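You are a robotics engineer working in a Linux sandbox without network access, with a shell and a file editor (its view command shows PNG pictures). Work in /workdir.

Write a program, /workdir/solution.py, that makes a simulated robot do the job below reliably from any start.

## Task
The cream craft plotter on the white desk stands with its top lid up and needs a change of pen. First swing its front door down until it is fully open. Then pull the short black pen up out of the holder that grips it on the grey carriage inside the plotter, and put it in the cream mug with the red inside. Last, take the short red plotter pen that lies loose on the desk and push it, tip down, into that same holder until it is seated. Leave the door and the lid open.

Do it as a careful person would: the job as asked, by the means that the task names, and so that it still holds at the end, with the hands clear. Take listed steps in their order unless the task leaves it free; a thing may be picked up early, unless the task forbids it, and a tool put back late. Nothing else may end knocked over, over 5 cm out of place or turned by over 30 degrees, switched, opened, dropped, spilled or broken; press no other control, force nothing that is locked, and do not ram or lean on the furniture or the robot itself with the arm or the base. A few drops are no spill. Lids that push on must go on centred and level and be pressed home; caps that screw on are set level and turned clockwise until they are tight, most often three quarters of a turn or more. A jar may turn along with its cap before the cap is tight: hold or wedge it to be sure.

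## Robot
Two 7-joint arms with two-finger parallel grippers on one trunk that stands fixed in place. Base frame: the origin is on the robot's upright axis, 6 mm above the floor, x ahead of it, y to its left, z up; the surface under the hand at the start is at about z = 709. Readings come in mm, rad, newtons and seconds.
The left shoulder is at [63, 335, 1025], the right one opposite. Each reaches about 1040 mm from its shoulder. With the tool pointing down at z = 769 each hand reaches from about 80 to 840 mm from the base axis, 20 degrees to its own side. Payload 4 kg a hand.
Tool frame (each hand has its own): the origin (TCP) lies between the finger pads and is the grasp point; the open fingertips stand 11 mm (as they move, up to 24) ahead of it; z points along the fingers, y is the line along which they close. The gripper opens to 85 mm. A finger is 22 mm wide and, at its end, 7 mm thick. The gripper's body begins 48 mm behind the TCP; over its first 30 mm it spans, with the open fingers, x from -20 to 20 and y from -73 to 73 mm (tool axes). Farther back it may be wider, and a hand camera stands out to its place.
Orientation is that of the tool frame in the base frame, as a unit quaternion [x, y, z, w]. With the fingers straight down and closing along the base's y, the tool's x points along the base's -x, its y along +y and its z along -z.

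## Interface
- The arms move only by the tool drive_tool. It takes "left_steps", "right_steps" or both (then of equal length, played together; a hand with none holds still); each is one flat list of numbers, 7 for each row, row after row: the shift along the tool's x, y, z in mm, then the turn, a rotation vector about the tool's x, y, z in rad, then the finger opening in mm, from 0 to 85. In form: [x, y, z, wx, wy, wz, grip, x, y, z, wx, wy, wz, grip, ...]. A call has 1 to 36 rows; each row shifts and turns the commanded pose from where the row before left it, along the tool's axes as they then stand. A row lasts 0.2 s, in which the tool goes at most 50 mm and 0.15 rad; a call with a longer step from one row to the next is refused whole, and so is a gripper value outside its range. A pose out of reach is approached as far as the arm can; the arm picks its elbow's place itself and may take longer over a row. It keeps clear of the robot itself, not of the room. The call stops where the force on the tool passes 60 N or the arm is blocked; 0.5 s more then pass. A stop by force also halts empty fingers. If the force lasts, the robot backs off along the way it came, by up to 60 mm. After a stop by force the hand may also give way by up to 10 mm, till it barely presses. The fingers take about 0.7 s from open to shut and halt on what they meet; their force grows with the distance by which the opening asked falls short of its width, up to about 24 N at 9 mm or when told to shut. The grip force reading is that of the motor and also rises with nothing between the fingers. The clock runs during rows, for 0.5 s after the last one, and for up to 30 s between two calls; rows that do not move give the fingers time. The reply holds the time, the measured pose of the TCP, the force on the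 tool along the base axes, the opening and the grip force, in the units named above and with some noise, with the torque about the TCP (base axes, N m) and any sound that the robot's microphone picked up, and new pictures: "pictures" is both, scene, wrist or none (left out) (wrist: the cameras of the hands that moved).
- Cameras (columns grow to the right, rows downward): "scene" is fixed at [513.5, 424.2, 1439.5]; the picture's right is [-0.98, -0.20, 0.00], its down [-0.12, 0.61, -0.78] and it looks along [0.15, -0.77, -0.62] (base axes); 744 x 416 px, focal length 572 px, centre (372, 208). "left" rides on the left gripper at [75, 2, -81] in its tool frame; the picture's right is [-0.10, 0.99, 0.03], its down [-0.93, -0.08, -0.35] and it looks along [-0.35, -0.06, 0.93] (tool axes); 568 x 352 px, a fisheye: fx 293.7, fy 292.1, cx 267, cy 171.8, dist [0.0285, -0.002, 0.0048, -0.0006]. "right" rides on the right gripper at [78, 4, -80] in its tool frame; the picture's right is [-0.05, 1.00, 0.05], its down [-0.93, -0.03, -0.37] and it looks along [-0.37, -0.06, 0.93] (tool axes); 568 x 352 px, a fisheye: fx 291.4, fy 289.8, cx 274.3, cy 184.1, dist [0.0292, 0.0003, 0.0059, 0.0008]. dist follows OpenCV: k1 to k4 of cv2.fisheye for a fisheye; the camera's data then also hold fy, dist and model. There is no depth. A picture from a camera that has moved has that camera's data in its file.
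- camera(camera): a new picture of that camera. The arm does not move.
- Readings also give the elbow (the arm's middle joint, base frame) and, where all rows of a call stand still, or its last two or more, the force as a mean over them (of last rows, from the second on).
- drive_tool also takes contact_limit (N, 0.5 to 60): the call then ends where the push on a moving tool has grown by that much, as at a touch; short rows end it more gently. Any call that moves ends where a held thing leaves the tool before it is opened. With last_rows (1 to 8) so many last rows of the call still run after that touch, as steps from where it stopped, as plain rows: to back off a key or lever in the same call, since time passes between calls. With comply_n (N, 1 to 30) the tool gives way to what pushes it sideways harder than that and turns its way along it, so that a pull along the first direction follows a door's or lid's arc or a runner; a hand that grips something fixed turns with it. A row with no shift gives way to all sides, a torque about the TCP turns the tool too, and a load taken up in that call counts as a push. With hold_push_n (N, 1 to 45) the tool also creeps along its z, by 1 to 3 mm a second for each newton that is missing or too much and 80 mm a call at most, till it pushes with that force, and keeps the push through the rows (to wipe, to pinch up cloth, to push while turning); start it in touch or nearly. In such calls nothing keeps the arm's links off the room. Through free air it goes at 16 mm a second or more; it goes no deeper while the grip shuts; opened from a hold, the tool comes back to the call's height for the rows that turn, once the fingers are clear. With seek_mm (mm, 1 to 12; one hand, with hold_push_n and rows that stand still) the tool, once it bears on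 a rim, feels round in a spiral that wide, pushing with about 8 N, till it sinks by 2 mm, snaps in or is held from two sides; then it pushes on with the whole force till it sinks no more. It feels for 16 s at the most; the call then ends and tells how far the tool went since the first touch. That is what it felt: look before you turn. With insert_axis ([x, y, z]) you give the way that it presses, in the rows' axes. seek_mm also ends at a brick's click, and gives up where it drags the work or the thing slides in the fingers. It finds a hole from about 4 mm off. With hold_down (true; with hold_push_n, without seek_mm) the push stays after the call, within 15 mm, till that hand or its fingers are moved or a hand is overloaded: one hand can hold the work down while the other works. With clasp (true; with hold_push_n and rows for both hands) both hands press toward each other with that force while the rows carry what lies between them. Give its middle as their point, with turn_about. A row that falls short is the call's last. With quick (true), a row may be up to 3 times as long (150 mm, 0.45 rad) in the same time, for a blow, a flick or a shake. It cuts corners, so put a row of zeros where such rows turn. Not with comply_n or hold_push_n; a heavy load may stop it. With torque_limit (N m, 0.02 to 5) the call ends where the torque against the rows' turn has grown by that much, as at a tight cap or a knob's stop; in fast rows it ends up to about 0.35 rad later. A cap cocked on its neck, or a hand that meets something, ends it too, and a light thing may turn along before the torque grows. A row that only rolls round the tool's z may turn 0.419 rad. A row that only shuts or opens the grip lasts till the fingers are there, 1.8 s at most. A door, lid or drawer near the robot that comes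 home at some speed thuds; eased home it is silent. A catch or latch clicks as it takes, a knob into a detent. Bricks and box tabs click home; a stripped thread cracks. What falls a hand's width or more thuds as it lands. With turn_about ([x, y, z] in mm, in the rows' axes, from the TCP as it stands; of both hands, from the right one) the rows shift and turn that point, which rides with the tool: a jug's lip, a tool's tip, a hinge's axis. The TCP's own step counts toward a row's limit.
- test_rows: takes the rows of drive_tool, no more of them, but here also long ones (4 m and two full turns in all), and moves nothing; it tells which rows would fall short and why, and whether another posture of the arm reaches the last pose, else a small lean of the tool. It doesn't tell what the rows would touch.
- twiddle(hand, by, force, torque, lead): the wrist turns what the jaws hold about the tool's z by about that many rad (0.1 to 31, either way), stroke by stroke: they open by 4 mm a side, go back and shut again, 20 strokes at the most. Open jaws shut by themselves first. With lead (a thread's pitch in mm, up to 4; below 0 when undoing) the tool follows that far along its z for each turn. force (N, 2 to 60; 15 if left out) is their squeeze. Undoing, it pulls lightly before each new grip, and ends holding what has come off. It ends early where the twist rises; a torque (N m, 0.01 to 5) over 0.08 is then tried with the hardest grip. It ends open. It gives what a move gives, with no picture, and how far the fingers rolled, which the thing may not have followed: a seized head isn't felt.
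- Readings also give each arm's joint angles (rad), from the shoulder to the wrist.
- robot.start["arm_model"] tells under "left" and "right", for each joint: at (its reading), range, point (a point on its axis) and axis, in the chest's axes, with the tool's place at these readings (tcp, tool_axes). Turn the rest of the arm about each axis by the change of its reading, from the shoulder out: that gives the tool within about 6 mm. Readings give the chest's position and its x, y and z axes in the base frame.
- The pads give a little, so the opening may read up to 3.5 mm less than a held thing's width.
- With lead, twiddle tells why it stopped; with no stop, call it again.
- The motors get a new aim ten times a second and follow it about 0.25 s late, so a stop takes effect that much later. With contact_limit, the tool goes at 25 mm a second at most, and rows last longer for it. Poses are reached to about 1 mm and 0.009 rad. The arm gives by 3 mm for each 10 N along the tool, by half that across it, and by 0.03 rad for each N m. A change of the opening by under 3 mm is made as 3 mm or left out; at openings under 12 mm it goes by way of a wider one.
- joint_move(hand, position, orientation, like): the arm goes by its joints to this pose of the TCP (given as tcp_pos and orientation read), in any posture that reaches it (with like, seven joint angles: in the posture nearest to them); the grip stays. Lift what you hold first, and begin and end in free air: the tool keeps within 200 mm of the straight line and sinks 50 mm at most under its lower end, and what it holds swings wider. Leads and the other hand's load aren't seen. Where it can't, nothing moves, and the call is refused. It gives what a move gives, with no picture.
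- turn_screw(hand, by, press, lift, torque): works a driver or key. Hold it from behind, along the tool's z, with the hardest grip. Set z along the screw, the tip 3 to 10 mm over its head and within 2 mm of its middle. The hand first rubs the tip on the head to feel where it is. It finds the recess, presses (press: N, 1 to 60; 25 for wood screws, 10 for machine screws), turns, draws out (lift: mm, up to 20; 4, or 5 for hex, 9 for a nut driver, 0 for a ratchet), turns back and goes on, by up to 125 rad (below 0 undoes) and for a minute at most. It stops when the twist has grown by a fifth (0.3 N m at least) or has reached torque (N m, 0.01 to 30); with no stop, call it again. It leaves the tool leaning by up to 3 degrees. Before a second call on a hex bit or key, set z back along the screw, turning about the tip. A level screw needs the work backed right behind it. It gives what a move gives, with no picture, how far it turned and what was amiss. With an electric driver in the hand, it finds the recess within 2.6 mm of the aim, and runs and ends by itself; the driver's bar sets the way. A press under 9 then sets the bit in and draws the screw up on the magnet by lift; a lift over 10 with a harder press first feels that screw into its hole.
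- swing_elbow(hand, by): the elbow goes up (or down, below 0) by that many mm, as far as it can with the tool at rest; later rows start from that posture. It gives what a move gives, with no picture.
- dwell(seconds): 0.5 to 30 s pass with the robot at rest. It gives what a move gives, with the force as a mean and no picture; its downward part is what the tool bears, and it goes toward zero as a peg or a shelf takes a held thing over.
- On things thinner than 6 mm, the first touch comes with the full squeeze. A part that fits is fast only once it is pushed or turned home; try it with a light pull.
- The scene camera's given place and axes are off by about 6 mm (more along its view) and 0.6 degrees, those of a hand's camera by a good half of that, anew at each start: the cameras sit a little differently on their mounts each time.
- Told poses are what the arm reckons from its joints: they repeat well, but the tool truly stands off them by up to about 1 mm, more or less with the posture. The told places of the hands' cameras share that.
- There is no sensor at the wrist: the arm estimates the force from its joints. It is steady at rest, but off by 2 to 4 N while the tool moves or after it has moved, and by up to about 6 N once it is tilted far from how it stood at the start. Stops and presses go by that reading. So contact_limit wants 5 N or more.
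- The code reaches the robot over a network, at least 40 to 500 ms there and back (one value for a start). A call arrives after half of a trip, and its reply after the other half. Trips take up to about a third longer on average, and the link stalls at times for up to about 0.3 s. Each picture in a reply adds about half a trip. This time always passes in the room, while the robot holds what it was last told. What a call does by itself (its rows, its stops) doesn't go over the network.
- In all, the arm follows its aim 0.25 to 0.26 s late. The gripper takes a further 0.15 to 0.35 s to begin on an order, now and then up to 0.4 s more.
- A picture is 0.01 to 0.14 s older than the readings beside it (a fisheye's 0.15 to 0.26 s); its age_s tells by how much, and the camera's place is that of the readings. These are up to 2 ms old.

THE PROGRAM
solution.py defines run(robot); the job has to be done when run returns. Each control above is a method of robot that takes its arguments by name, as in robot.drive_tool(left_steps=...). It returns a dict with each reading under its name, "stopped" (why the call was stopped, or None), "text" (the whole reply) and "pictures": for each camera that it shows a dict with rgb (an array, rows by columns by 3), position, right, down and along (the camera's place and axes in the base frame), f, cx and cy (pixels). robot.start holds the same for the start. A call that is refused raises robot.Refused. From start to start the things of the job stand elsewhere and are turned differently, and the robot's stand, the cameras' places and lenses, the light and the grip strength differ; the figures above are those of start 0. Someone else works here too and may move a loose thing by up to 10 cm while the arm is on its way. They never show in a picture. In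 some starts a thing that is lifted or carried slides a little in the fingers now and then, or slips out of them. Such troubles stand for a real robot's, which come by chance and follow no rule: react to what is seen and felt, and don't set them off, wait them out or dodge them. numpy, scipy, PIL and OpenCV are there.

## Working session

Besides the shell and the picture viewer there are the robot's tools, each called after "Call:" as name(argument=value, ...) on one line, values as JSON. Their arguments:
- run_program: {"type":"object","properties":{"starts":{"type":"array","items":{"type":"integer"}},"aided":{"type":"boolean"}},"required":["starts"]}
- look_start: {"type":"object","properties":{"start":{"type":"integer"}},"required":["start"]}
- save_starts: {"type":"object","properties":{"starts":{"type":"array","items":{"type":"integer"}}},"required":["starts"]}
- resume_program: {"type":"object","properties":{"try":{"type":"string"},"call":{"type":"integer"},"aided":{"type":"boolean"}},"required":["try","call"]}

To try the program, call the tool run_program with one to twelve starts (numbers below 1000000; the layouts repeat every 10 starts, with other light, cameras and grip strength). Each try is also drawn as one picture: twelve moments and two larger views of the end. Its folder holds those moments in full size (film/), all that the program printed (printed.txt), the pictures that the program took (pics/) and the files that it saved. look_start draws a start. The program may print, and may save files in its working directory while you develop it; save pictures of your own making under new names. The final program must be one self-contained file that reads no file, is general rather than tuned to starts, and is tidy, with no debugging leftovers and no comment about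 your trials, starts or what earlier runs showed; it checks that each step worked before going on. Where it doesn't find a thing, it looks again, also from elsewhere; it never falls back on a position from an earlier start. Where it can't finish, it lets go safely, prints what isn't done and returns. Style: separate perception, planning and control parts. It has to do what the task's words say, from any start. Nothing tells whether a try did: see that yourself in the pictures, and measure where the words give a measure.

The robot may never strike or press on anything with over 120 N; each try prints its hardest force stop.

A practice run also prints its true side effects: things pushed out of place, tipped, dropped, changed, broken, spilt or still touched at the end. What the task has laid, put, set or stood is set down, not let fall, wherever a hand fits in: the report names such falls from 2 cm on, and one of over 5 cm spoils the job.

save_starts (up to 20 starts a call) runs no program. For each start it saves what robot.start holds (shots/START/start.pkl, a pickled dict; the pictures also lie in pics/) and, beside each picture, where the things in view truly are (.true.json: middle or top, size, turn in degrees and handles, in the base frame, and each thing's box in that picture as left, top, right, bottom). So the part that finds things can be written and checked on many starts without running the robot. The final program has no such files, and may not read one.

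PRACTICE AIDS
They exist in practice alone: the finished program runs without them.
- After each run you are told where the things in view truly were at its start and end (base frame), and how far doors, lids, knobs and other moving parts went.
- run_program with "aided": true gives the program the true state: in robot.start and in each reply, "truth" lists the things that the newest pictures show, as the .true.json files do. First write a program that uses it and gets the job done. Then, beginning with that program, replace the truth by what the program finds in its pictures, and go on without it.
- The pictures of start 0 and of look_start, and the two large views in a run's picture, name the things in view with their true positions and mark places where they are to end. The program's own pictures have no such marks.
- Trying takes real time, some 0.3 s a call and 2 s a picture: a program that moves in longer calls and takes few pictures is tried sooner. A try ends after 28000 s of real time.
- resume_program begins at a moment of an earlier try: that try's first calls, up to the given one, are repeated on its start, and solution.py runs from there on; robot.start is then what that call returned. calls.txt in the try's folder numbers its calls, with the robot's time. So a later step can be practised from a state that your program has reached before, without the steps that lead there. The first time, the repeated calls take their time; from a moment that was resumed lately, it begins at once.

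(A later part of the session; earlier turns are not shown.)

```bash
cd /workdir && cat src/p0_geometry.py src/p2_things.py
```

```text
"""Change the pen of a craft plotter with a two-armed robot.

The parts are: geometry, perception, planning, control and the job itself.
Lengths are in mm, angles in rad and forces in N, in the base frame unless said otherwise.
"""
import contextlib
import copy
import functools
import itertools
from dataclasses import dataclass, replace

import cv2
import numpy as np
from scipy.optimize import least_squares
from scipy.spatial import ConvexHull
from scipy.spatial.transform import Rotation

# ======================================================================================
# Geometry
# ======================================================================================

DEG = np.pi / 180
UP = np.array([0.0, 0.0, 1.0])


class Failure(Exception):
    """A step of the job can't be done."""


def required(thing, name):
    if thing is None:
        raise Failure(f"{name} wasn't found")
    return thing


def unit(v):
    v = np.asarray(v, float)
    return v / (np.linalg.norm(v, axis=-1, keepdims=True) + 1e-12)


def wrap(angle):
    return (angle + np.pi) % (2 * np.pi) - np.pi


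def heading(yaw):
    return np.array([np.cos(yaw), np.sin(yaw), 0.0])


def yaw_of(v):
    return np.arctan2(v[1], v[0])


def rotation(vector):
    return Rotation.from_rotvec(vector).as_matrix()


def rotation_vector(matrix):
    return Rotation.from_matrix(matrix).as_rotvec()


def swing(a, b):
    """The smallest rotation, as a vector, that takes direction a to direction b."""
    axis = np.cross(a, b)
    return unit(axis) * np.arctan2(np.linalg.norm(axis), a @ b)


def axes(z, x):
    """Right-handed axes with the given z, and with x as near as can be to the given x."""
    z = unit(z)
    x = unit(x - z * (z @ x))
    return np.column_stack([x, np.cross(z, x), z])


def aim(yaw, dip, roll=0.0):
    """Tool axes with the fingers toward yaw, dip below level; unrolled, the camera is on top."""
    ahead = heading(yaw)
    upright = axes(ahead * np.cos(dip) - UP * np.sin(dip), ahead * np.sin(dip) + UP * np.cos(dip))
    return upright @ rotation(UP * roll)


@dataclass(frozen=True)
class Pose:
    R: np.ndarray
    p: np.ndarray

    def world(self, points):
        return np.asarray(points, float) @ self.R.T + self.p

    def local(self, points):
        return (np.asarray(points, float) - self.p) @ self.R

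    def shifted(self, by):
        return Pose(self.R, self.p + by)

    def inverse(self):
        return Pose(self.R.T, -self.p @ self.R)

    def __matmul__(self, other):
        return Pose(self.R @ other.R, self.world(other.p))

    def is_near(self, other, distance, angle):
        off = self.inverse() @ other
        return np.linalg.norm(off.p) < distance and np.linalg.norm(rotation_vector(off.R)) < angle


def level_pose(x, y, z, yaw):
    return Pose(rotation(UP * yaw), np.array([x, y, z], float))


def placing(R, tool_point, place):
    """The pose with axes R that brings a point given in the tool frame to a place."""
    return Pose(R, place - R @ np.asarray(tool_point, float))


def box(xs, ys, zs):
    return np.array(list(itertools.product(xs, ys, zs)), float)


def ring(radius, z, count=24):
    t = np.arange(count) * 2 * np.pi / count
    return np.column_stack([radius * np.cos(t), radius * np.sin(t), np.full(count, z)])


def lathed(*profile):
    """A solid of revolution about z, from pairs of a radius and a height."""
    return np.vstack([ring(radius, z) for radius, z in profile])


def knuckle(opening):
    """The y and z, in the tool frame, of the joint that carries a finger."""
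    y = opening / 2 + 7.5
    return y, np.sqrt(57.5**2 - (y - 13.2) ** 2) - 77.5


def fingertip(opening):
    """How far the fingertips stand ahead of the TCP."""
    return knuckle(opening)[1] + 44.5


def finger_solids(opening):
    """The two pads and then their links, as convex solids in the tool frame."""
    y, z = knuckle(opening)

    def link(half_width, radius, *joints):
        return np.vstack([ring(radius, x, 8)[:, [2, 0, 1]] + [0, *joint]
                          for x in (-half_width, half_width) for joint in joints])

    side = [box((-11, 11), (y - 7.5, y - 1), (z + 7, fingertip(opening))),
            link(7.5, 2, (y + 2, z + 35), (y + 2, z), (y + 7, z)),
            link(7.5, 6, (y, z), (y + 18, z - 6.5)),
            link(19.5, 6, (y, z), (13.2, -77.5)),
            link(13.5, 6, (y + 18, z - 6.5), (57 + opening / 17, -64 - opening / 3.6))]
    return [solid * [1, sign, 1] for solid in side for sign in (1, -1)]


# ======================================================================================
# Perception: the things of the job
# ======================================================================================

MAT_THICKNESS = 2.0


@dataclass(frozen=True)
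class Mat:
    """The cutting mat before the plotter. Its frame is on the desk, x pointing to the wall."""
    frame: Pose
    depth: float
    width: float

    @property
    def params(self):
        return np.array([*self.frame.p, yaw_of(self.frame.R[:, 0]), self.depth, self.width])


def mat_solids(params):
    depth, width = params[4:6]
    return [level_pose(*params[:4]).world(
        box((-depth / 2, depth / 2), (-width / 2, width / 2), (0, MAT_THICKNESS)))]


def find_mat(views):
    """Find the mat at the height at which the views agree best on where it is green."""
    best = (0.0, None, None)
    for height in np.arange(620.0, 801.0, 10.0):
        grid = level_grid(np.array([550.0, 50.0, height]), 960, 8.0)
        pixels = [view.project(grid) for view in views]
        votes = sum((view.sample(greenness, at) > 0.2) & view.shows(at)
                    for view, at in zip(views, pixels))
        for patch in patches(votes > 0, 400)[:1]:
            if votes[patch].mean() > best[0]:
                best = (votes[patch].mean(), grid[patch], height)
    if best[1] is None:
        return None
    corners = cv2.boxPoints(cv2.minAreaRect(best[1][:, :2].astype(np.float32)))
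    short, long = sorted((corners[1] - corners[0], corners[2] - corners[1]), key=np.linalg.norm)
    middle = corners.mean(0)
    guess = [*middle, best[2], yaw_of(short * np.sign(short @ middle)),
             np.linalg.norm(short), np.linalg.norm(long)]
    params, _ = fit(views, Model(mat_solids, greenness, 0.1, spacing=6), guess,
                    [40, 40, 30, 0.2, 40, 40], reaches=(24, 16, 12))
    plausible = 180 < params[4] < 370 and 1.1 * params[4] < params[5] < 540
    return Mat(level_pose(*params[:4]), *params[4:]) if plausible else None


def refine_mat(views, mat):
    params, on_edge = fit(views, Model(mat_solids, greenness, 0.1, spacing=6), mat.params,
                          [30, 30, 30, 0.1, 30, 30], reaches=(24, 16, 8, 4, 2, 2))
    return Mat(level_pose(*params[:4]), *params[4:]) if on_edge > 0.6 else None


@dataclass(frozen=True)
class Plotter:
    """The plotter. Its frame is on the desk under the middle of the door, x pointing inward."""
    frame: Pose
    scale: np.ndarray
    door_angle: float

    HINGE = 19.0
    BED = 22.0
    DOOR_TOP = 118.0
    BAY_END = 176.4
    TOP = 129.0
    FULLY_OPEN = 88 * DEG
    HOLDER_HOME = (61.0, -128.5, 69.3)
    HOLDER_SIDE = 18.6
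    HOLDER_HEIGHT = 29.2
    HOLDER_TRAVEL = 8.5

    @staticmethod
    def of(params):
        return Plotter(level_pose(*params[:4]), params[4] + np.array([params[5], 0, params[6]]),
                       params[7])

    @staticmethod
    def behind(mat):
        """A first guess: the shut plotter along the mat's far edge."""
        return Plotter(mat.frame @ level_pose(mat.depth / 2 + 20, -20, 0, 0), np.ones(3), 0.0)

    @property
    def yaw(self):
        return yaw_of(self.frame.R[:, 0])

    @property
    def params(self):
        depth, width, height = self.scale
        return np.array([*self.frame.p, self.yaw, width, depth - width, height - width,
                         self.door_angle])

    def at(self, points):
        """Where points of a plotter of nominal size are on this one."""
        return self.frame.world(np.asarray(points, float) * self.scale)

    def on_door(self, points, angle):
        """Where points that turn with the door are, when it is open by an angle."""
        hinge = self.HINGE * UP
        return self.at(Pose(rotation([0, -angle, 0]), hinge).world(points - hinge))

    def bears(self, point):
        """Whether the point is over the bed or the open door, and so not over the desk."""
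        x, y, _ = self.frame.local(point) / self.scale
        return x > self.HINGE - self.DOOR_TOP and abs(y) < self.BAY_END


def plotter_solids(params):
    """The door, the raised lid and two edges of the right housing, all lighter than beside."""
    plotter = Plotter.of(params)
    width = (2.6 - Plotter.BAY_END, Plotter.BAY_END - 2.6)
    door = box((-2.3, 3.1), width, (15.5, Plotter.DOOR_TOP))
    lid = np.vstack([box((x, x + 6), width, [z]) for x, z in ((125.3, 125.8), (130.3, 257))])
    foot, corner, back = plotter.at([[x, -Plotter.BAY_END, z]
                                     for x, z in ((-4, 25), (-4, Plotter.TOP), (125, Plotter.TOP))])
    return [plotter.on_door(door, plotter.door_angle), plotter.at(lid),
            np.array([foot, corner]), np.array([corner, back])]


def find_plotter(views, expected, size_known):
    """Find the plotter near where it is expected, and how far its door is open."""
    model = Model(plotter_solids, lightness, 0.04, spacing=6)
    shifts = lattice((-60, 60), (-60, 60), (0, 0), 4.0)
    tries = []
    for turn, angle in itertools.product(np.arange(-8, 9, 2) * DEG, np.arange(0, 89, 11) * DEG):
        params = replace(expected, door_angle=angle).params
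        params[3] += turn
        scores = search(views, replace(model, spacing=16), params, shifts, 4)
        params[:3] += shifts[scores.argmax()]
        tries.append((scores.max(), params))
    size_spread = [0.001] * 3 if size_known else [0.1, 0.01, 0.01]
    params, on_edge = fit(views, model, max(tries, key=lambda one: one[0])[1],
                          [20, 20, 0.2, 0.1, *size_spread, 0.2], reaches=(14, 8, 4, 2, 2))
    return Plotter.of(params) if on_edge > 0.65 else None


@dataclass(frozen=True)
class Pen:
    """A plotter pen by its middle, where the collar is, and the direction of its tip."""
    middle: np.ndarray
    direction: np.ndarray
    scale: float

    RADIUS = 5.2
    COLLAR = 8.3
    LYING_DIP = -4.5 * DEG

    @property
    def half_length(self):
        return 41.0 * self.scale

    @property
    def tip(self):
        return self.middle + self.half_length * self.direction

    @property
    def lying_frame(self):
        return Pose(axes(self.direction, UP), self.middle)

    def carried(self, pose):
        """The pen, given in the frame of a pose, in the frame outside it."""
        return Pen(pose.world(self.middle), pose.R @ self.direction, self.scale)

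    def solids(self):
        """The rear part, the collar and the front part."""
        frame = Pose(axes(self.direction, np.array([0.61, 0.37, 0.7])), self.middle)
        parts = (lathed((self.RADIUS, -41), (self.RADIUS, -3.5)),
                 lathed((self.COLLAR, -3.5), (self.COLLAR, 0.3)),
                 lathed((self.RADIUS, 0.3), (self.RADIUS, 28), (0.6, 41)))
        return [frame.world(part * self.scale) for part in parts]


@dataclass(frozen=True)
class Ink:
    """How a pen of one colour stands out, and how well it must match to be told from clutter."""
    name: str
    channel: object
    contrast: float
    least_match: float


BLACK = Ink("black", vividness, -0.04, 0.87)
RED = Ink("red", red_excess, 0.04, 0.6)


def find_holder(views, plotter):
    """The middle of the pen holder's mouth, from the dark slider beside it on its pale bar."""
    def slider(holder):
        return [Pose(plotter.frame.R, holder).world(box((-10.7, 10.7), ys, zs) * plotter.scale)
                for ys, zs in (((-35.4, -10.7), (9, 15.8)), ((-16, -10.7), (-11, 15.8)))]

    def model_at(holder):
        pen = Pen(holder, -UP, plotter.scale[1])
        return Model(slider, brightness, -0.03, pen.solids()[:2], spacing=2)

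    shifts = lattice((-10, 10), (-10, 10), (0, 0), 2.0) @ plotter.frame.R.T
    tries = []
    for start in plotter.at(Plotter.HOLDER_HOME + lattice((-30, 30), (0, 280), (0, 0), 20.0)):
        scores = search(views, model_at(start), start, shifts, 5)
        tries.append((scores.max(), start + shifts[scores.argmax()]))
    guess = max(tries, key=lambda one: one[0])[1]
    holder, on_edge = fit(views, model_at(guess), guess, [6, 6, 2], reaches=(10, 6, 4, 2, 2))
    return holder if on_edge > 0.55 else None


def find_holder_pen(views, plotter, holder, ink):
    """The pen of this colour that stands in the holder, however deep."""
    def solids(middle):
        return Pen(middle, -UP, plotter.scale[1]).solids()[:2]

    model = Model(solids, ink.channel, ink.contrast, spacing=2)
    shifts = lattice((0, 0), (0, 0), (-7, 36 if ink is RED else 24), 1.0)
    guess = holder + shifts[search(views, model, holder, shifts, 2).argmax()]
    middle, on_edge = fit(views, model, guess, [0.15, 0.15, 5], reaches=(4, 3, 2, 2))
    shaft = middle + np.linspace(8, 34, 10)[None, :, None] * UP
    red = np.median([view.sample(redness, view.project(shaft)) for view in views]) > 0.25
    return Pen(middle, -UP, plotter.scale[1]) if on_edge > 0.57 and red == (ink is RED) else None


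def collar_gap(view, pen):
    """How much of the standing red pen shows between its collar and the holder's rim."""
    depths = np.arange(-15, 35, 0.25)
    near_side = pen.middle + 6 * unit((view.pose.p - pen.middle) * [1, 1, 0])
    red = view.sample(red_excess, view.project(near_side - depths[None, :, None] * UP))[0]
    return depths[np.argmax((red < 0.3 * np.median(red[depths < 0])) & (depths > 0))]


def lying_pen(params):
    x, y, z, yaw, dip, scale = params
    return Pen(np.array([x, y, z]), aim(yaw, dip)[:, 2], scale)


def pen_shapes(view, ink, centre, reach):
    """The middle and the yaw of each patch round a centre that could be a lying pen."""
    grid = level_grid(centre, reach, 1.5)
    pixels = view.project(grid)
    mask = view.sample(redness, pixels) > 0.25
    if ink is BLACK:
        level = view.sample(ink.channel, pixels)
        mask = ~mask & (level < 0.78 * cv2.morphologyEx(level, cv2.MORPH_CLOSE, np.ones((17, 17))))
        mask = cv2.morphologyEx(mask.astype(np.uint8), cv2.MORPH_OPEN, np.ones((3, 3))) > 0
    mask = (mask & view.shows(pixels)).astype(np.uint8)
    for patch in patches(cv2.morphologyEx(mask, cv2.MORPH_CLOSE, np.ones((3, 3))), 130):
        points = grid[patch]
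        variances, directions = np.linalg.eigh(np.cov(points[:, :2].T))
        width, length = np.sqrt(12 * variances)
        if 35 < length < 115 and width < min(32, length / 2):
            yield points.mean(0), yaw_of(directions[:, 1])


def has_ends(view, pen, ink):
    """Whether the pen's colour stops at both its ends, unlike that of a long slit or cord."""
    along = np.array([-49, -30, -20, -10, 10, 20, 49]) * pen.scale
    level = view.sample(ink.channel, view.project(pen.middle + [np.outer(along, pen.direction)]))[0]
    return np.min((np.median(level[1:-1]) - level[[0, -1]]) / ink.contrast) > 2


def find_lying_pen(view, ink, centre, reach, scale):
    """The pen that lies within reach of a centre, with its middle at that height."""
    model = Model(lambda params: lying_pen(params).solids(), ink.channel, ink.contrast, spacing=2)
    shifts = lattice((-20, 20), (-20, 20), (0, 0), 1.5)
    tries = []
    for (middle, yaw), flip in itertools.product(pen_shapes(view, ink, centre, reach), (0, np.pi)):
        params = np.array([*middle, yaw + flip, Pen.LYING_DIP, scale])
        scores = search([view], replace(model, spacing=5), params, shifts, 2)
        params[:3] += shifts[scores.argmax()]
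        tries.append((scores.max(), params))
    found = []
    for _, guess in sorted(tries, key=lambda one: -one[0])[:6]:
        params, on_edge = fit([view], model, guess, [10, 10, 0.3, 0.3, 0.01, 0.03], (6, 4, 2, 2))
        score = search([view], model, params, np.zeros((1, 3)), 1.5)[0]
        match = (on_edge + score) / 2 * Outline(view, model, params).share_in_sight
        if on_edge > 0.75 and match > ink.least_match and has_ends(view, lying_pen(params), ink):
            found.append((match, lying_pen(params)))
    return max(found, key=lambda one: one[0])[1] if found else None


def red_extent(view, pen):
    """Where the red pen in the fingers is seen to begin and to end, measured from its middle."""
    along, across = np.meshgrid(np.arange(-70, 60, 0.25), np.arange(-4, 5))
    pixels = view.project(pen.middle + along[..., None] * pen.direction
                          + across[..., None] * view.tool.R[:, 1])
    red = np.any((view.sample(redness, pixels) > 0.2) & view.shows(pixels), axis=0, keepdims=True)
    runs = patches(cv2.morphologyEx(red.astype(np.uint8), cv2.MORPH_CLOSE, np.ones((1, 41))), 40)
    return along[:1][runs[0]][[0, -1]] if runs else np.zeros(2)


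@dataclass(frozen=True)
class Mug:
    """The mug by the middle and the inner radius of its mouth."""
    mouth: np.ndarray
    radius: float

    FLOOR = 9.0


def find_mug(views, centre, reach, known=None):
    """The mug whose mouth is within reach of a centre: a wide red disc in a pale rim."""
    model = Model(lambda params: [ring(params[3], 0, 48) + params[:3]], paleness, -0.12)
    grid = level_grid(centre, reach, 4.0)
    rises = (0, 0) if known else (-16, 16)
    shifts = lattice((-28, 28), (-28, 28), rises, 4.0)
    spread, least = ([20, 20, 0.5, 0.5], 0.65) if known else ([20, 20, 10, 5], 0.8)
    found = []
    for view in views:
        pixels = view.project(grid)
        for patch in patches((view.sample(redness, pixels) > 0.25) & view.shows(pixels), 40)[:4]:
            guess = np.append(grid[patch].mean(0), known.radius if known else 42.0)
            guess[:3] += shifts[search(views, model, guess, shifts, 5).argmax()]
            params, on_edge = fit(views, model, guess, spread, reaches=(12, 8, 4, 2))
            score = search(views, model, params, np.zeros((1, 3)), 2)[0]
            if on_edge > least and 37 < params[3] < 54 and abs(params[2] - centre[2]) < 25:
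                found.append((score, Mug(params[:3], params[3])))
    return max(found, key=lambda one: one[0])[1] if found else None


def mug_stands(view, mug):
    """Whether what the view shows of the mug's rim is where it should be."""
    model = Model(lambda mouth: [ring(mug.radius, 0, 48) + mouth], paleness, -0.12)
    mouth, on_edge = fit([view], model, mug.mouth, [3, 3, 0.2], reaches=(12, 6, 3))
    return on_edge > 0.6 and np.linalg.norm(mouth - mug.mouth) < 8


def pen_shade(view, mug, desk_height):
    """How much darker than both its sides the darkest pen-wide bar across the mug's floor is."""
    middle = np.append(mug.mouth[:2], desk_height + Mug.FLOOR + Pen.COLLAR)
    strips = box(np.arange(-32, 33), np.arange(-28, 29), [0]).reshape(65, 57, 3)
    shades = []
    for yaw in np.arange(0, 180, 6) * DEG:
        pixels = view.project(level_pose(*middle, yaw).world(strips))
        level = cv2.blur(view.sample(brightness, pixels), (9, 7))
        shades.append(np.percentile(np.minimum(level[:-20], level[20:]) - level[10:-10], 25, 1))
    return np.max(shades)


@dataclass
class Scene:
    """What is known of the workplace so far."""
    mat: Mat
    plotter: Plotter
    holder: np.ndarray = None
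    mug: Mug = None
    failed_poses: tuple = ()

    @property
    def likely_holder(self):
        return self.plotter.at(Plotter.HOLDER_HOME) if self.holder is None else self.holder
```

```bash
cd /workdir && cat src/p3_planning.py src/p3b_plans.py
```

```text
# ======================================================================================
# Planning: reach, clearance and routes
# ======================================================================================

TRAVEL_GAP = 20.0
CLUTTER_HEIGHT = 55.0


class Arm:
    """What an arm can reach with its elbow up, and how its camera sits on the tool."""

    def __init__(self, model, chest, mount):
        joints = np.array([*model["point"][1::2], model["tcp"]])
        self.shoulder, self.mount = chest.world(joints[0]), mount
        limbs = np.diff(joints, axis=0)
        self.upper, self.lower, self.hand = np.linalg.norm(limbs, axis=1)
        self.roll_signs = np.sign(np.sum(limbs[1:] * model["axis"][4::2], axis=1))

    def forearm(self, pose):
        """The forearm's frame at the wrist: z points along it and x to its upper side."""
        wrist = pose.world([0, 0, -self.hand])
        stretch = np.linalg.norm(wrist - self.shoulder)
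        cosine = (self.lower**2 + stretch**2 - self.upper**2) / (2 * self.lower * stretch)
        slope = rotation([0, -np.arccos(np.clip(cosine, -1, 1)), 0])
        return Pose(axes(wrist - self.shoulder, UP) @ slope, wrist)

    def posture(self, pose):
        """The wrist's distance from the shoulder, its bend and its twist."""
        forearm = self.forearm(pose)
        bend = swing(forearm.R[:, 2], pose.R[:, 2])
        twist = yaw_of((rotation(bend) @ forearm.R).T @ pose.R[:, 0])
        return np.linalg.norm(forearm.p - self.shoulder), np.linalg.norm(bend), twist

    def strain(self, pose):
        """How near the pose is to the limits of the arm, which lie at 1."""
        stretch, bend, twist = self.posture(pose)
        slack = self.upper + self.lower - stretch
        twist_limit = np.interp(bend / DEG, (25, 45), (170, 145)) * DEG
        return max(abs(slack - 230) / 218, bend / (108 * DEG), abs(twist) / twist_limit)

    def path(self, poses, step, turn_step):
        """The poses that follow the first, a step apart, rolling the way the wrist allows."""
        steps = []
        for a, b in zip(poses, poses[1:]):
            turn = swing(a.R[:, 2], b.R[:, 2])
            twist = self.posture(b)[2] - self.posture(a)[2]
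            roll = twist + wrap(yaw_of((rotation(turn) @ a.R).T @ b.R[:, 0]) - twist)
            count = 1 + int(max(np.linalg.norm(b.p - a.p) / step,
                                np.linalg.norm([*turn, roll]) / turn_step))
            steps += [Pose(rotation(share * turn) @ a.R @ rotation(share * roll * UP),
                           a.p + share * (b.p - a.p)) for share in np.arange(1, count + 1) / count]
        return steps

    def limb_points(self, pose):
        """Points on the wrist and on the forearm, with the elbow either up or half way down."""
        forearm = self.forearm(pose)
        sunk = Pose(axes(forearm.p - self.shoulder, UP), forearm.p)
        limb = np.vstack([ring(52, z, 8) for z in np.arange(45, -self.lower, -35)])
        return np.vstack([forearm.world(limb), sunk.world(limb)])

    @property
    def rest(self):
        """A pose high up on the arm's own side, out of the way of the other one."""
        return Pose(aim(0.0, 90 * DEG), self.shoulder * [1, 1.3, 1] + [270, 0, 105])


@functools.lru_cache(maxsize=None)
def hand_points(opening):
    """Points on the edges of the fingers, the gripper and the camera, in the tool frame."""
    solids = finger_solids(opening) + [
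        box((-20, 20), (-64, 64), (-78, -52)), box((-60, 0), (-30, 30), (-120, -80)),
        box((0, 100), (-28, 28), (-112, -68))]
    points = [ring(45, z, 16) for z in range(-80, -310, -15)]
    for solid in solids:
        for a, b, _ in solid[ConvexHull(solid).simplices]:
            points += [solid, np.linspace(a, b, 2 + int(np.linalg.norm(b - a) / 5))]
    return np.unique(np.round(np.vstack(points), 1), axis=0)


def block(frame, xs, ys, zs, margin):
    """An obstacle, as a function that tells how far some points keep from it."""
    low, high = np.array([xs, ys, zs], float).T

    def gap(points):
        local = frame.local(points)
        return np.maximum(low - local, local - high).max(1).min() - margin
    return gap


def tube(top, inner, outer, margin):
    def gap(points):
        radius = np.linalg.norm((points - top)[:, :2], axis=1)
        return np.max([inner - radius, radius - outer, points[:, 2] - top[2]], 0).min() - margin
    return gap


def obstacles(scene):
    """All that the arms keep clear of, by name. The desk's ends count as full of tall things."""
    plotter, far, end = scene.plotter, 2000, Plotter.BAY_END

    def part(xs, ys, zs, margin, frame=plotter.frame):
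        return block(frame, *np.array([xs, ys, zs]) * plotter.scale[:, None], margin)

    hinge = Pose(plotter.frame.R @ rotation([0, -plotter.door_angle, 0]),
                 plotter.at(Plotter.HINGE * UP))
    holder = Pose(plotter.frame.R, scene.likely_holder)
    found = {
        "desk": part((-far, far), (-far, far), (-far, 0), 0),
        "bed": part((0, 150), (-end, end), (0, Plotter.BED), 0),
        "door": part((-3, 3), (-end, end), (0, Plotter.DOOR_TOP - Plotter.HINGE), 0, hinge),
        "lid": part((120, far), (-end, end), (0, 260), 4),
        "right housing": part((-4, far), (-265, -end), (0, Plotter.TOP), 5),
        "keys": part((2, 50), (-255, -end - 4), (0, Plotter.TOP + 5), 8),
        "left housing": part((-4, far), (end, 250), (0, Plotter.TOP), 5),
        "tools": part((45, far), (end, 240), (0, 185), 5),
        "slider": part((-10.7, 10.7), (-35.4, -10.7), (-40, 15.8), 1.5, holder),
        "bar": part((-50, 60), (-33, -16), (-40, 9), 1.5, holder),
        "wall": part((170, far), (-far, far), (0, far), 0),
        "lamp": part((-30, far), (-far, 0), (420, far), 0),
        "left end": part((-21, far), (234, far), (0, 310), 0),
        "right end": part((0, far), (-far, -320), (0, far), 0),
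        "right corner": part((-130, far), (-far, -440), (0, 200), 0),
        "side desk's end": part((-far, far), (-far, -560), (0, 90), 0),
        "trunk": tube(far * UP, -far, 190, 0)}
    if scene.mug is None:
        found["mug"] = part((-far, far), (-far, far), (0, 110), 0)
    else:
        mouth, radius = scene.mug.mouth, scene.mug.radius
        found["mug"] = tube(mouth, radius, radius + 5, 3)
        found["mug's handle"] = tube(mouth - 8 * UP, radius, radius + 48, 0)
    return found


@dataclass(frozen=True)
class Plan:
    cost: float
    arm: Arm
    poses: list


def cheapest(plans):
    return min(filter(None, plans), key=lambda plan: plan.cost, default=None)


class Planner:
    """Chooses poses and routes for an arm, with its jaws so far open and a pen in them or not."""

    def __init__(self, arm, scene, opening, held=None):
        self.arm, self.scene, self.obstacles = arm, scene, obstacles(scene)
        self.points = np.vstack([hand_points(round(opening)), *(held.solids() if held else [])])

    def gaps(self, pose, ignored=()):
        points = np.vstack([pose.world(self.points), self.arm.limb_points(pose)])
        return np.array([gap(points) for name, gap in self.obstacles.items()
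                         if name not in ignored])

    def is_clear(self, poses, gaps, ignored=()):
        return all(np.all(self.gaps(pose, ignored) >= gaps) for pose in poses)

    def best(self, options, ignored=(), gap=0.0):
        """The plan of the cheapest option that is in reach and clear, or None."""
        def extra_cost(poses):
            failures = sum(poses[-1].is_near(pose, 20, 8 * DEG) for pose in self.scene.failed_poses)
            return 2 * max(map(self.arm.strain, poses)) ** 8 + 2 * failures

        rated = [(cost + extra_cost(poses), poses) for cost, poses in options]
        for cost, poses in sorted(rated, key=lambda one: one[0]):
            if (max(map(self.arm.strain, poses)) < 1 and self.is_clear(poses, gap, ignored)
                    and self.is_clear(self.arm.path(poses, 15, 0.2), gap, ignored)):
                return Plan(cost, self.arm, poses)
        return None

    def routes(self, start, goal):
        """The clear ways to a goal as lists of poses, shortest first."""
        def raised(pose, height):
            return pose.shifted(UP * max(0, self.scene.mat.frame.p[2] + height - pose.p[2]))

        direct = self.arm.path([start, goal], 20, 0.1)
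        half = direct[len(direct) // 2]
        inward = 110 * unit((self.arm.shoulder - half.p) * [1, 1, 0])
        over_mat = Pose(half.R, np.append(self.scene.mat.frame.p[:2], half.p[2]))
        steeper = Pose(rotation(swing(half.R[:, 2], -UP) / 2) @ half.R, half.p)
        vias = (half, half.shifted(inward), half.shifted(-inward), over_mat, steeper)
        ways = [[start, goal]]
        for height, via in itertools.product((0, 90, 140, 190, 260, 340), vias):
            up, via, over = (raised(pose, height) for pose in (start, via, goal))
            ways += [[start, *between, goal]
                     for between in ([via], [up, via], [via, over], [up, via, over])]
        ways.sort(key=lambda way: len(way) + sum(np.linalg.norm(b.p - a.p)
                                                 for a, b in zip(way, way[1:])))
        wanted = [CLUTTER_HEIGHT if name == "desk" else TRAVEL_GAP for name in self.obstacles]
        gaps = np.min([wanted, self.gaps(start), self.gaps(goal)], axis=0) - 1
        strain = max(1.0, self.arm.strain(start), self.arm.strain(goal)) + 0.02
        for least, way in itertools.product((gaps, np.minimum(gaps, gaps / 2)), ways):
            path = self.arm.path(way, 20, 0.12)
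            if all(self.arm.strain(pose) < strain for pose in path) and self.is_clear(path, least):
                yield way[1:]


# ======================================================================================
# Planning: the steps of the job
# ======================================================================================

WIDE_OPEN = 85.0
AROUND_PEN = 22.0
OFF_PEN = 17.0
ON_PEN = 2 * Pen.RADIUS
AROUND_DOOR = 60.0
ON_DOOR = 40.0
SURFACES = ("desk", "bed", "door")
RELAY_COST = 4.0


def easy_pose(arm, scene):
    """A pose high over the mat that is well within the limits of the arm."""
    spots = scene.mat.frame.world(box([-80], (0, -100, 100, -200), [280]))
    poses = [Pose(aim(yaw_of(spot - arm.shoulder), dip * DEG), spot)
             for dip in (55, 70, 85) for spot in spots]
    return min(poses, key=lambda pose: max(arm.strain(pose), 0.75))


def plan_look(planner, target, yaw, dip, distance, freedom):
    """A pose from which the camera faces a target, turned by up to freedom from the yaw."""
    options = []
    for turn, tilt, back in itertools.product(np.linspace(-1, 1, 9), (0, -8, 8, -16, 16, -28),
                                              (0, -30, 40, 90)):
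        R = aim(yaw + turn * freedom, dip + tilt * DEG)
        pose = placing(R, planner.arm.mount.world([0, 0, distance + back]), target)
        options.append((abs(turn) + abs(tilt) / 12 + abs(back) / 50, [pose]))
    return planner.best(options, gap=12.0)


def plan_overlook(arm, scene, spot):
    """A pose from which to look down on a spot of the desk."""
    if np.linalg.norm((spot - arm.shoulder)[:2]) > 900:
        return None
    return plan_look(Planner(arm, scene, WIDE_OPEN), spot, yaw_of(spot - arm.shoulder),
                     55 * DEG, 290, 30 * DEG)


def plan_peek(arm, scene):
    """A pose from which to look straight down into the mug."""
    mouth = scene.mug.mouth
    return plan_look(Planner(arm, scene, WIDE_OPEN), mouth, yaw_of(mouth - arm.shoulder),
                     68 * DEG, 190, 20 * DEG)


def pry_poses(plotter, side, turn, dip):
    """Lever the door off its catch, so that the plotter isn't dragged along with it.

    One finger hooks behind the door's end, on the left for a side of 1, and the other stands on
    the housing beside it, and the hand turns about that one. It comes in turned toward that side.
    The poses: above, set, turned, pulled back and lifted.
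    """
    roll = np.pi / 2 + np.arctan(np.tan(turn + 38 * DEG) * np.sin(dip))
    R = aim(plotter.yaw + side * turn, dip, side * roll)
    corner = np.array([-11, side * ON_DOOR / 2, 0])
    hook = plotter.frame.R.T @ R @ (-2 * corner)
    depth = hook[2] + (hook[0] - 7) * np.tan(dip) / np.cos(turn)
    place = (plotter.at([0, side * Plotter.BAY_END, Plotter.DOOR_TOP])
             + plotter.frame.R @ [-1, side * 15, -depth])
    begun, turned = (placing(rotation(-side * angle * UP) @ R, corner + fingertip(ON_DOOR) * UP,
                             place) for angle in (0, 25 * DEG))
    pulled = turned.shifted(plotter.frame.R @ [-50, 0, -16])
    return [begun.shifted(75 * UP), begun, turned, pulled, pulled.shifted(85 * UP)]


def plan_pry(arm, scene):
    """Pry at the door's left end if that can be done, which is away from the keys and the pen."""
    planner, plans = Planner(arm, scene, AROUND_DOOR), []
    for side, housing, cost in ((1, "left housing", 0), (-1, "right housing", 4)):
        options = [(cost + abs(turn - 10) / 15 + abs(dip - 50) / 8 + flip / 2,
                    [pose @ level_pose(0, 0, 0, flip * np.pi)
                     for pose in pry_poses(scene.plotter, side, turn * DEG, dip * DEG)])
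                   for turn, dip, flip in itertools.product(range(0, 41, 10), (42, 50, 60), (0, 1))]
        plans.append(planner.best(options, ("door", housing)))
    return cheapest(plans)


def plan_sweep(arm, scene):
    """Bring the free door down with the shut fingertips on its inner face, coming from above."""
    plotter, options = scene.plotter, []
    angles = np.linspace(plotter.door_angle - 20 * DEG, Plotter.FULLY_OPEN + 3 * DEG, 9)
    for turn, dip, y in itertools.product((0, -20, 20), (50, 65, 40), (0, 70, -50)):
        R = aim(plotter.yaw + turn * DEG, dip * DEG)
        poses = [placing(R, [-11, 0, fingertip(0)], plotter.on_door(np.array([3, y, 96]), angle))
                 for angle in angles]
        cost = abs(turn) / 20 + abs(dip - 50) / 10 + abs(y) / 100
        options.append((cost, [poses[0].shifted(70 * UP), *poses]))
    return Planner(arm, scene, 0).best(options, ("door",))


def gripped(slant, inset, depth, scale):
    """A pen in the tool frame, across the pads with its tip away from the camera.

    The slant turns the tip to the front. The pads' middle is inset from the pen's rear end,
    and there the fingertips reach past its axis by the depth.
    """
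    direction = np.array([-np.cos(slant), 0.0, np.sin(slant)])
    held = Pen((fingertip(ON_PEN) - depth) * UP, direction, scale)
    return replace(held, middle=held.middle + (held.half_length - inset) * direction)


def upright(held, yaw):
    """Tool axes that point toward a yaw and let the held pen hang tip down."""
    return aim(yaw, np.arctan2(held.direction[2], -held.direction[0]))


def ways_into_bay(scene):
    """The costs and the yaws of reaching for the holder, which is close to the right housing."""
    return [(abs(turn + 25) / 25, scene.plotter.yaw + turn * DEG) for turn in range(-50, 21, 5)]


def plan_pull(arm, scene, pen, slant):
    """Take the pen out of the holder. The poses: drawn back, lifted, before it and on it."""
    held, options = gripped(slant, 8.0, 8.0, pen.scale), []
    for cost, yaw in ways_into_bay(scene):
        on = placing(upright(held, yaw), held.middle, pen.middle)
        lifted = on.shifted((scene.holder[2] + 16 - pen.tip[2]) * UP)
        options.append((cost, [lifted.shifted(-90 * heading(yaw)), lifted,
                               on.shifted(-60 * on.R[:, 2] + 10 * UP), on]))
    return Planner(arm, scene, AROUND_PEN).best(options)


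def desk_grasp(pen, slant=0.0, lean=0.0):
    """The pose that has a lying pen between fingertips that touch the desk.

    They take its rear part, or the front part, which lies higher, if the hand leans aside.
    """
    held = gripped(slant, 57.0 if lean else 14.0, 4.5, pen.scale)
    leaning = pen.lying_frame.R @ rotation(lean * UP)
    on = placing(leaning @ axes(held.direction, -UP).T, held.middle, pen.middle)
    lowest = on.world(finger_solids(AROUND_PEN)[:2])[..., 2].min()
    desk = pen.middle[2] - Pen.COLLAR * pen.scale
    return on.shifted(leaning[:, 0] * (desk - lowest) / leaning[2, 0])


def plan_pickup(arm, scene, pen, slant, lean):
    """Take a lying pen. The poses: well above it, just above it and on it."""
    on, planner = desk_grasp(pen, slant, lean), Planner(arm, scene, AROUND_PEN)
    cost = 6 * abs(np.sin(slant)) + 10 * abs(lean)
    homeward = unit((arm.shoulder - on.p) * [1, 1, 0])
    options = [(cost + back / 60, [on.shifted(115 * UP + back * homeward), on.shifted(35 * UP), on])
               for back in (0, 30)]
    return (planner.best(options, SURFACES) or planner.best(
        [(cost + 10, poses) for cost, poses in options], (*SURFACES, "mug's handle")))


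def plan_laying(arm, scene, held, receiver):
    """Lay the held pen on the mat, handy for the receiver. The poses: above it and down."""
    options = []
    for x, y, turn in itertools.product((-45, -20), (-40, 20, -100, 80), range(-120, 121, 30)):
        spot = scene.mat.frame.world([x, y, MAT_THICKNESS + Pen.COLLAR * held.scale])
        yaw = yaw_of(receiver.shoulder - spot) + turn * DEG
        pen = lying_pen([*spot, yaw, Pen.LYING_DIP, held.scale])
        down = placing(pen.lying_frame.R @ axes(held.direction, -UP).T, held.middle, spot)
        lowest = scene.mat.frame.local(down.world(finger_solids(ON_PEN)[0]))[:, 2].min()
        down = down.shifted(max(0, MAT_THICKNESS - lowest) * UP)
        strain = receiver.strain(desk_grasp(pen))
        if strain < 0.95:
            cost = np.hypot(x + 45, y + 40) / 100 + 2 * strain**4
            options.append((cost, [down.shifted(60 * UP), down]))
    return Planner(arm, scene, AROUND_PEN).best(options, ("desk",))


def plan_lowering(arm, scene, held):
    """Lean the held pen in the mug, as low as the rim lets.

    The poses: with the mug in sight over the fingertips, above it and inside it.
    """
    mug, planner, options = scene.mug, Planner(arm, scene, OFF_PEN, held), []
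    floor = np.append(mug.mouth[:2], scene.mat.frame.p[2] + Mug.FLOOR)
    for turn, lean, inward in itertools.product((0, -30, 30), range(5, 46, 10), (8, 16, 24, 40)):
        yaw = yaw_of(mug.mouth - arm.shoulder) + turn * DEG
        R = upright(held, yaw) @ rotation([0, -lean * DEG, 0])
        standing = placing(R, held.tip, floor - (mug.radius - inward) * heading(yaw))
        points = standing.world(planner.points) - mug.mouth
        on_rim = abs(np.linalg.norm(points[:, :2], axis=1) - mug.radius - 2.5) < 6
        drop = 3.5 - points[on_rim, 2].min(initial=3.5)
        if drop < 35:
            above = standing.shifted((mug.mouth[2] - floor[2] + 25) * UP)
            eye, ahead = above.world([arm.mount.p, [25, 0, fingertip(ON_PEN)]])
            sighted = eye + (ahead - eye) * (mug.mouth - eye)[2] / (ahead - eye)[2]
            cost = abs(turn) / 90 + drop / 4 + (45 - lean) / 30
            options.append((cost, [above.shifted(mug.mouth - sighted), above,
                                   standing.shifted(drop * UP)]))
    return planner.best(options)


def plan_insertion(arm, scene, held):
    """Put the held pen into the holder. The poses: before it, over it and as deep as can be."""
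    if held.direction[0] > 0 or held.middle[0] > -15:
        return None
    options = []
    for (cost, yaw), short in itertools.product(ways_into_bay(scene), (4, 7, 10, 14, 18)):
        R = upright(held, yaw)
        over = placing(R, held.tip, scene.holder + 10 * UP)
        options.append((cost + short / 10, [over.shifted(15 * UP - 70 * heading(yaw)), over,
                                            placing(R, held.middle, scene.holder + short * UP)]))
    return Planner(arm, scene, AROUND_PEN).best(options)


def plan_push(arm, scene, pen):
    """Push the standing pen by its very top. The poses: before it, on it and right down."""
    options = []
    for (cost, yaw), slant in itertools.product(ways_into_bay(scene), (35, 25, 10)):
        held = gripped(slant * DEG, 3.0, 8.0, pen.scale)
        on = placing(upright(held, yaw), held.middle, pen.middle)
        lowest = on.shifted((scene.likely_holder[2] - 6 - pen.middle[2]) * UP)
        before = on.shifted(-50 * on.R[:, 2] + 15 * UP)
        options.append((cost + (35 - slant) / 25, [before, on, lowest]))
    return Planner(arm, scene, AROUND_PEN).best(options)


def plan_pinch(arm, scene, pen):
    """Get one finger under the holder and the other over the pen. The poses: before and on."""
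    scale, dip, options = scene.plotter.scale[1], 25 * DEG, []
    for (cost, yaw), side in itertools.product(ways_into_bay(scene), (-1, 1)):
        R, ahead = aim(yaw, dip, side * 90 * DEG), heading(yaw)
        corner = Plotter.HOLDER_SIDE / 2 * scale * abs(ahead @ scene.plotter.frame.R).sum()
        under = (scene.holder - Plotter.HOLDER_HEIGHT * scale * UP - corner * ahead
                 + (corner - 6) / np.cos(dip) * R[:, 2])
        width = abs((pen.middle + pen.half_length * UP + Pen.RADIUS * ahead - under) @ R[:, 1])
        on = placing(R, [0, side * width / 2, fingertip(width)], under)
        if width < WIDE_OPEN - 4:
            options.append((cost + (13 - corner) / 2, [on.shifted(-60 * R[:, 2]), on]))
    return Planner(arm, scene, WIDE_OPEN).best(options)


def plan_relay(arm, arms, scene, held, delivery):
    """Lay the held pen down for whichever arm can make the delivery with a new grip."""
    fresh = gripped(15 * DEG, 14.0, 4.5, held.scale)
    receiving = cheapest(delivery(other, scene, fresh) for other in arms)
    laying = receiving and plan_laying(arm, scene, held, receiving.arm)
    return laying and replace(laying, cost=RELAY_COST + laying.cost + receiving.cost)


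def plan_taking(arms, scene, pen, delivery):
    """The arm and the grip that suit the pen and its delivery; the first arm is preferred."""
    if pen.direction[2] < -0.9:
        takings = [plan_pull(arm, scene, pen, slant * DEG)
                   for arm, slant in itertools.product(arms, (45, 35, 25, 10))]
    else:
        takings = [plan_pickup(arm, scene, pen, (end + slant) * DEG, lean * DEG)
                   for arm, end, slant, lean in itertools.product(
                       arms, (0, 180), range(-40, 41, 10), range(-22, 23, 11))]
    plans = []
    for taking in sorted(filter(None, takings), key=lambda plan: plan.cost)[:12]:
        if plans and taking.cost > cheapest(plans).cost:
            break
        held = pen.carried(taking.poses[-1].inverse())
        then = (delivery(taking.arm, scene, held)
                or plan_relay(taking.arm, arms, scene, held, delivery))
        if then:
            plans.append(replace(taking, cost=taking.cost + then.cost + arms.index(taking.arm)))
    return cheapest(plans)
```

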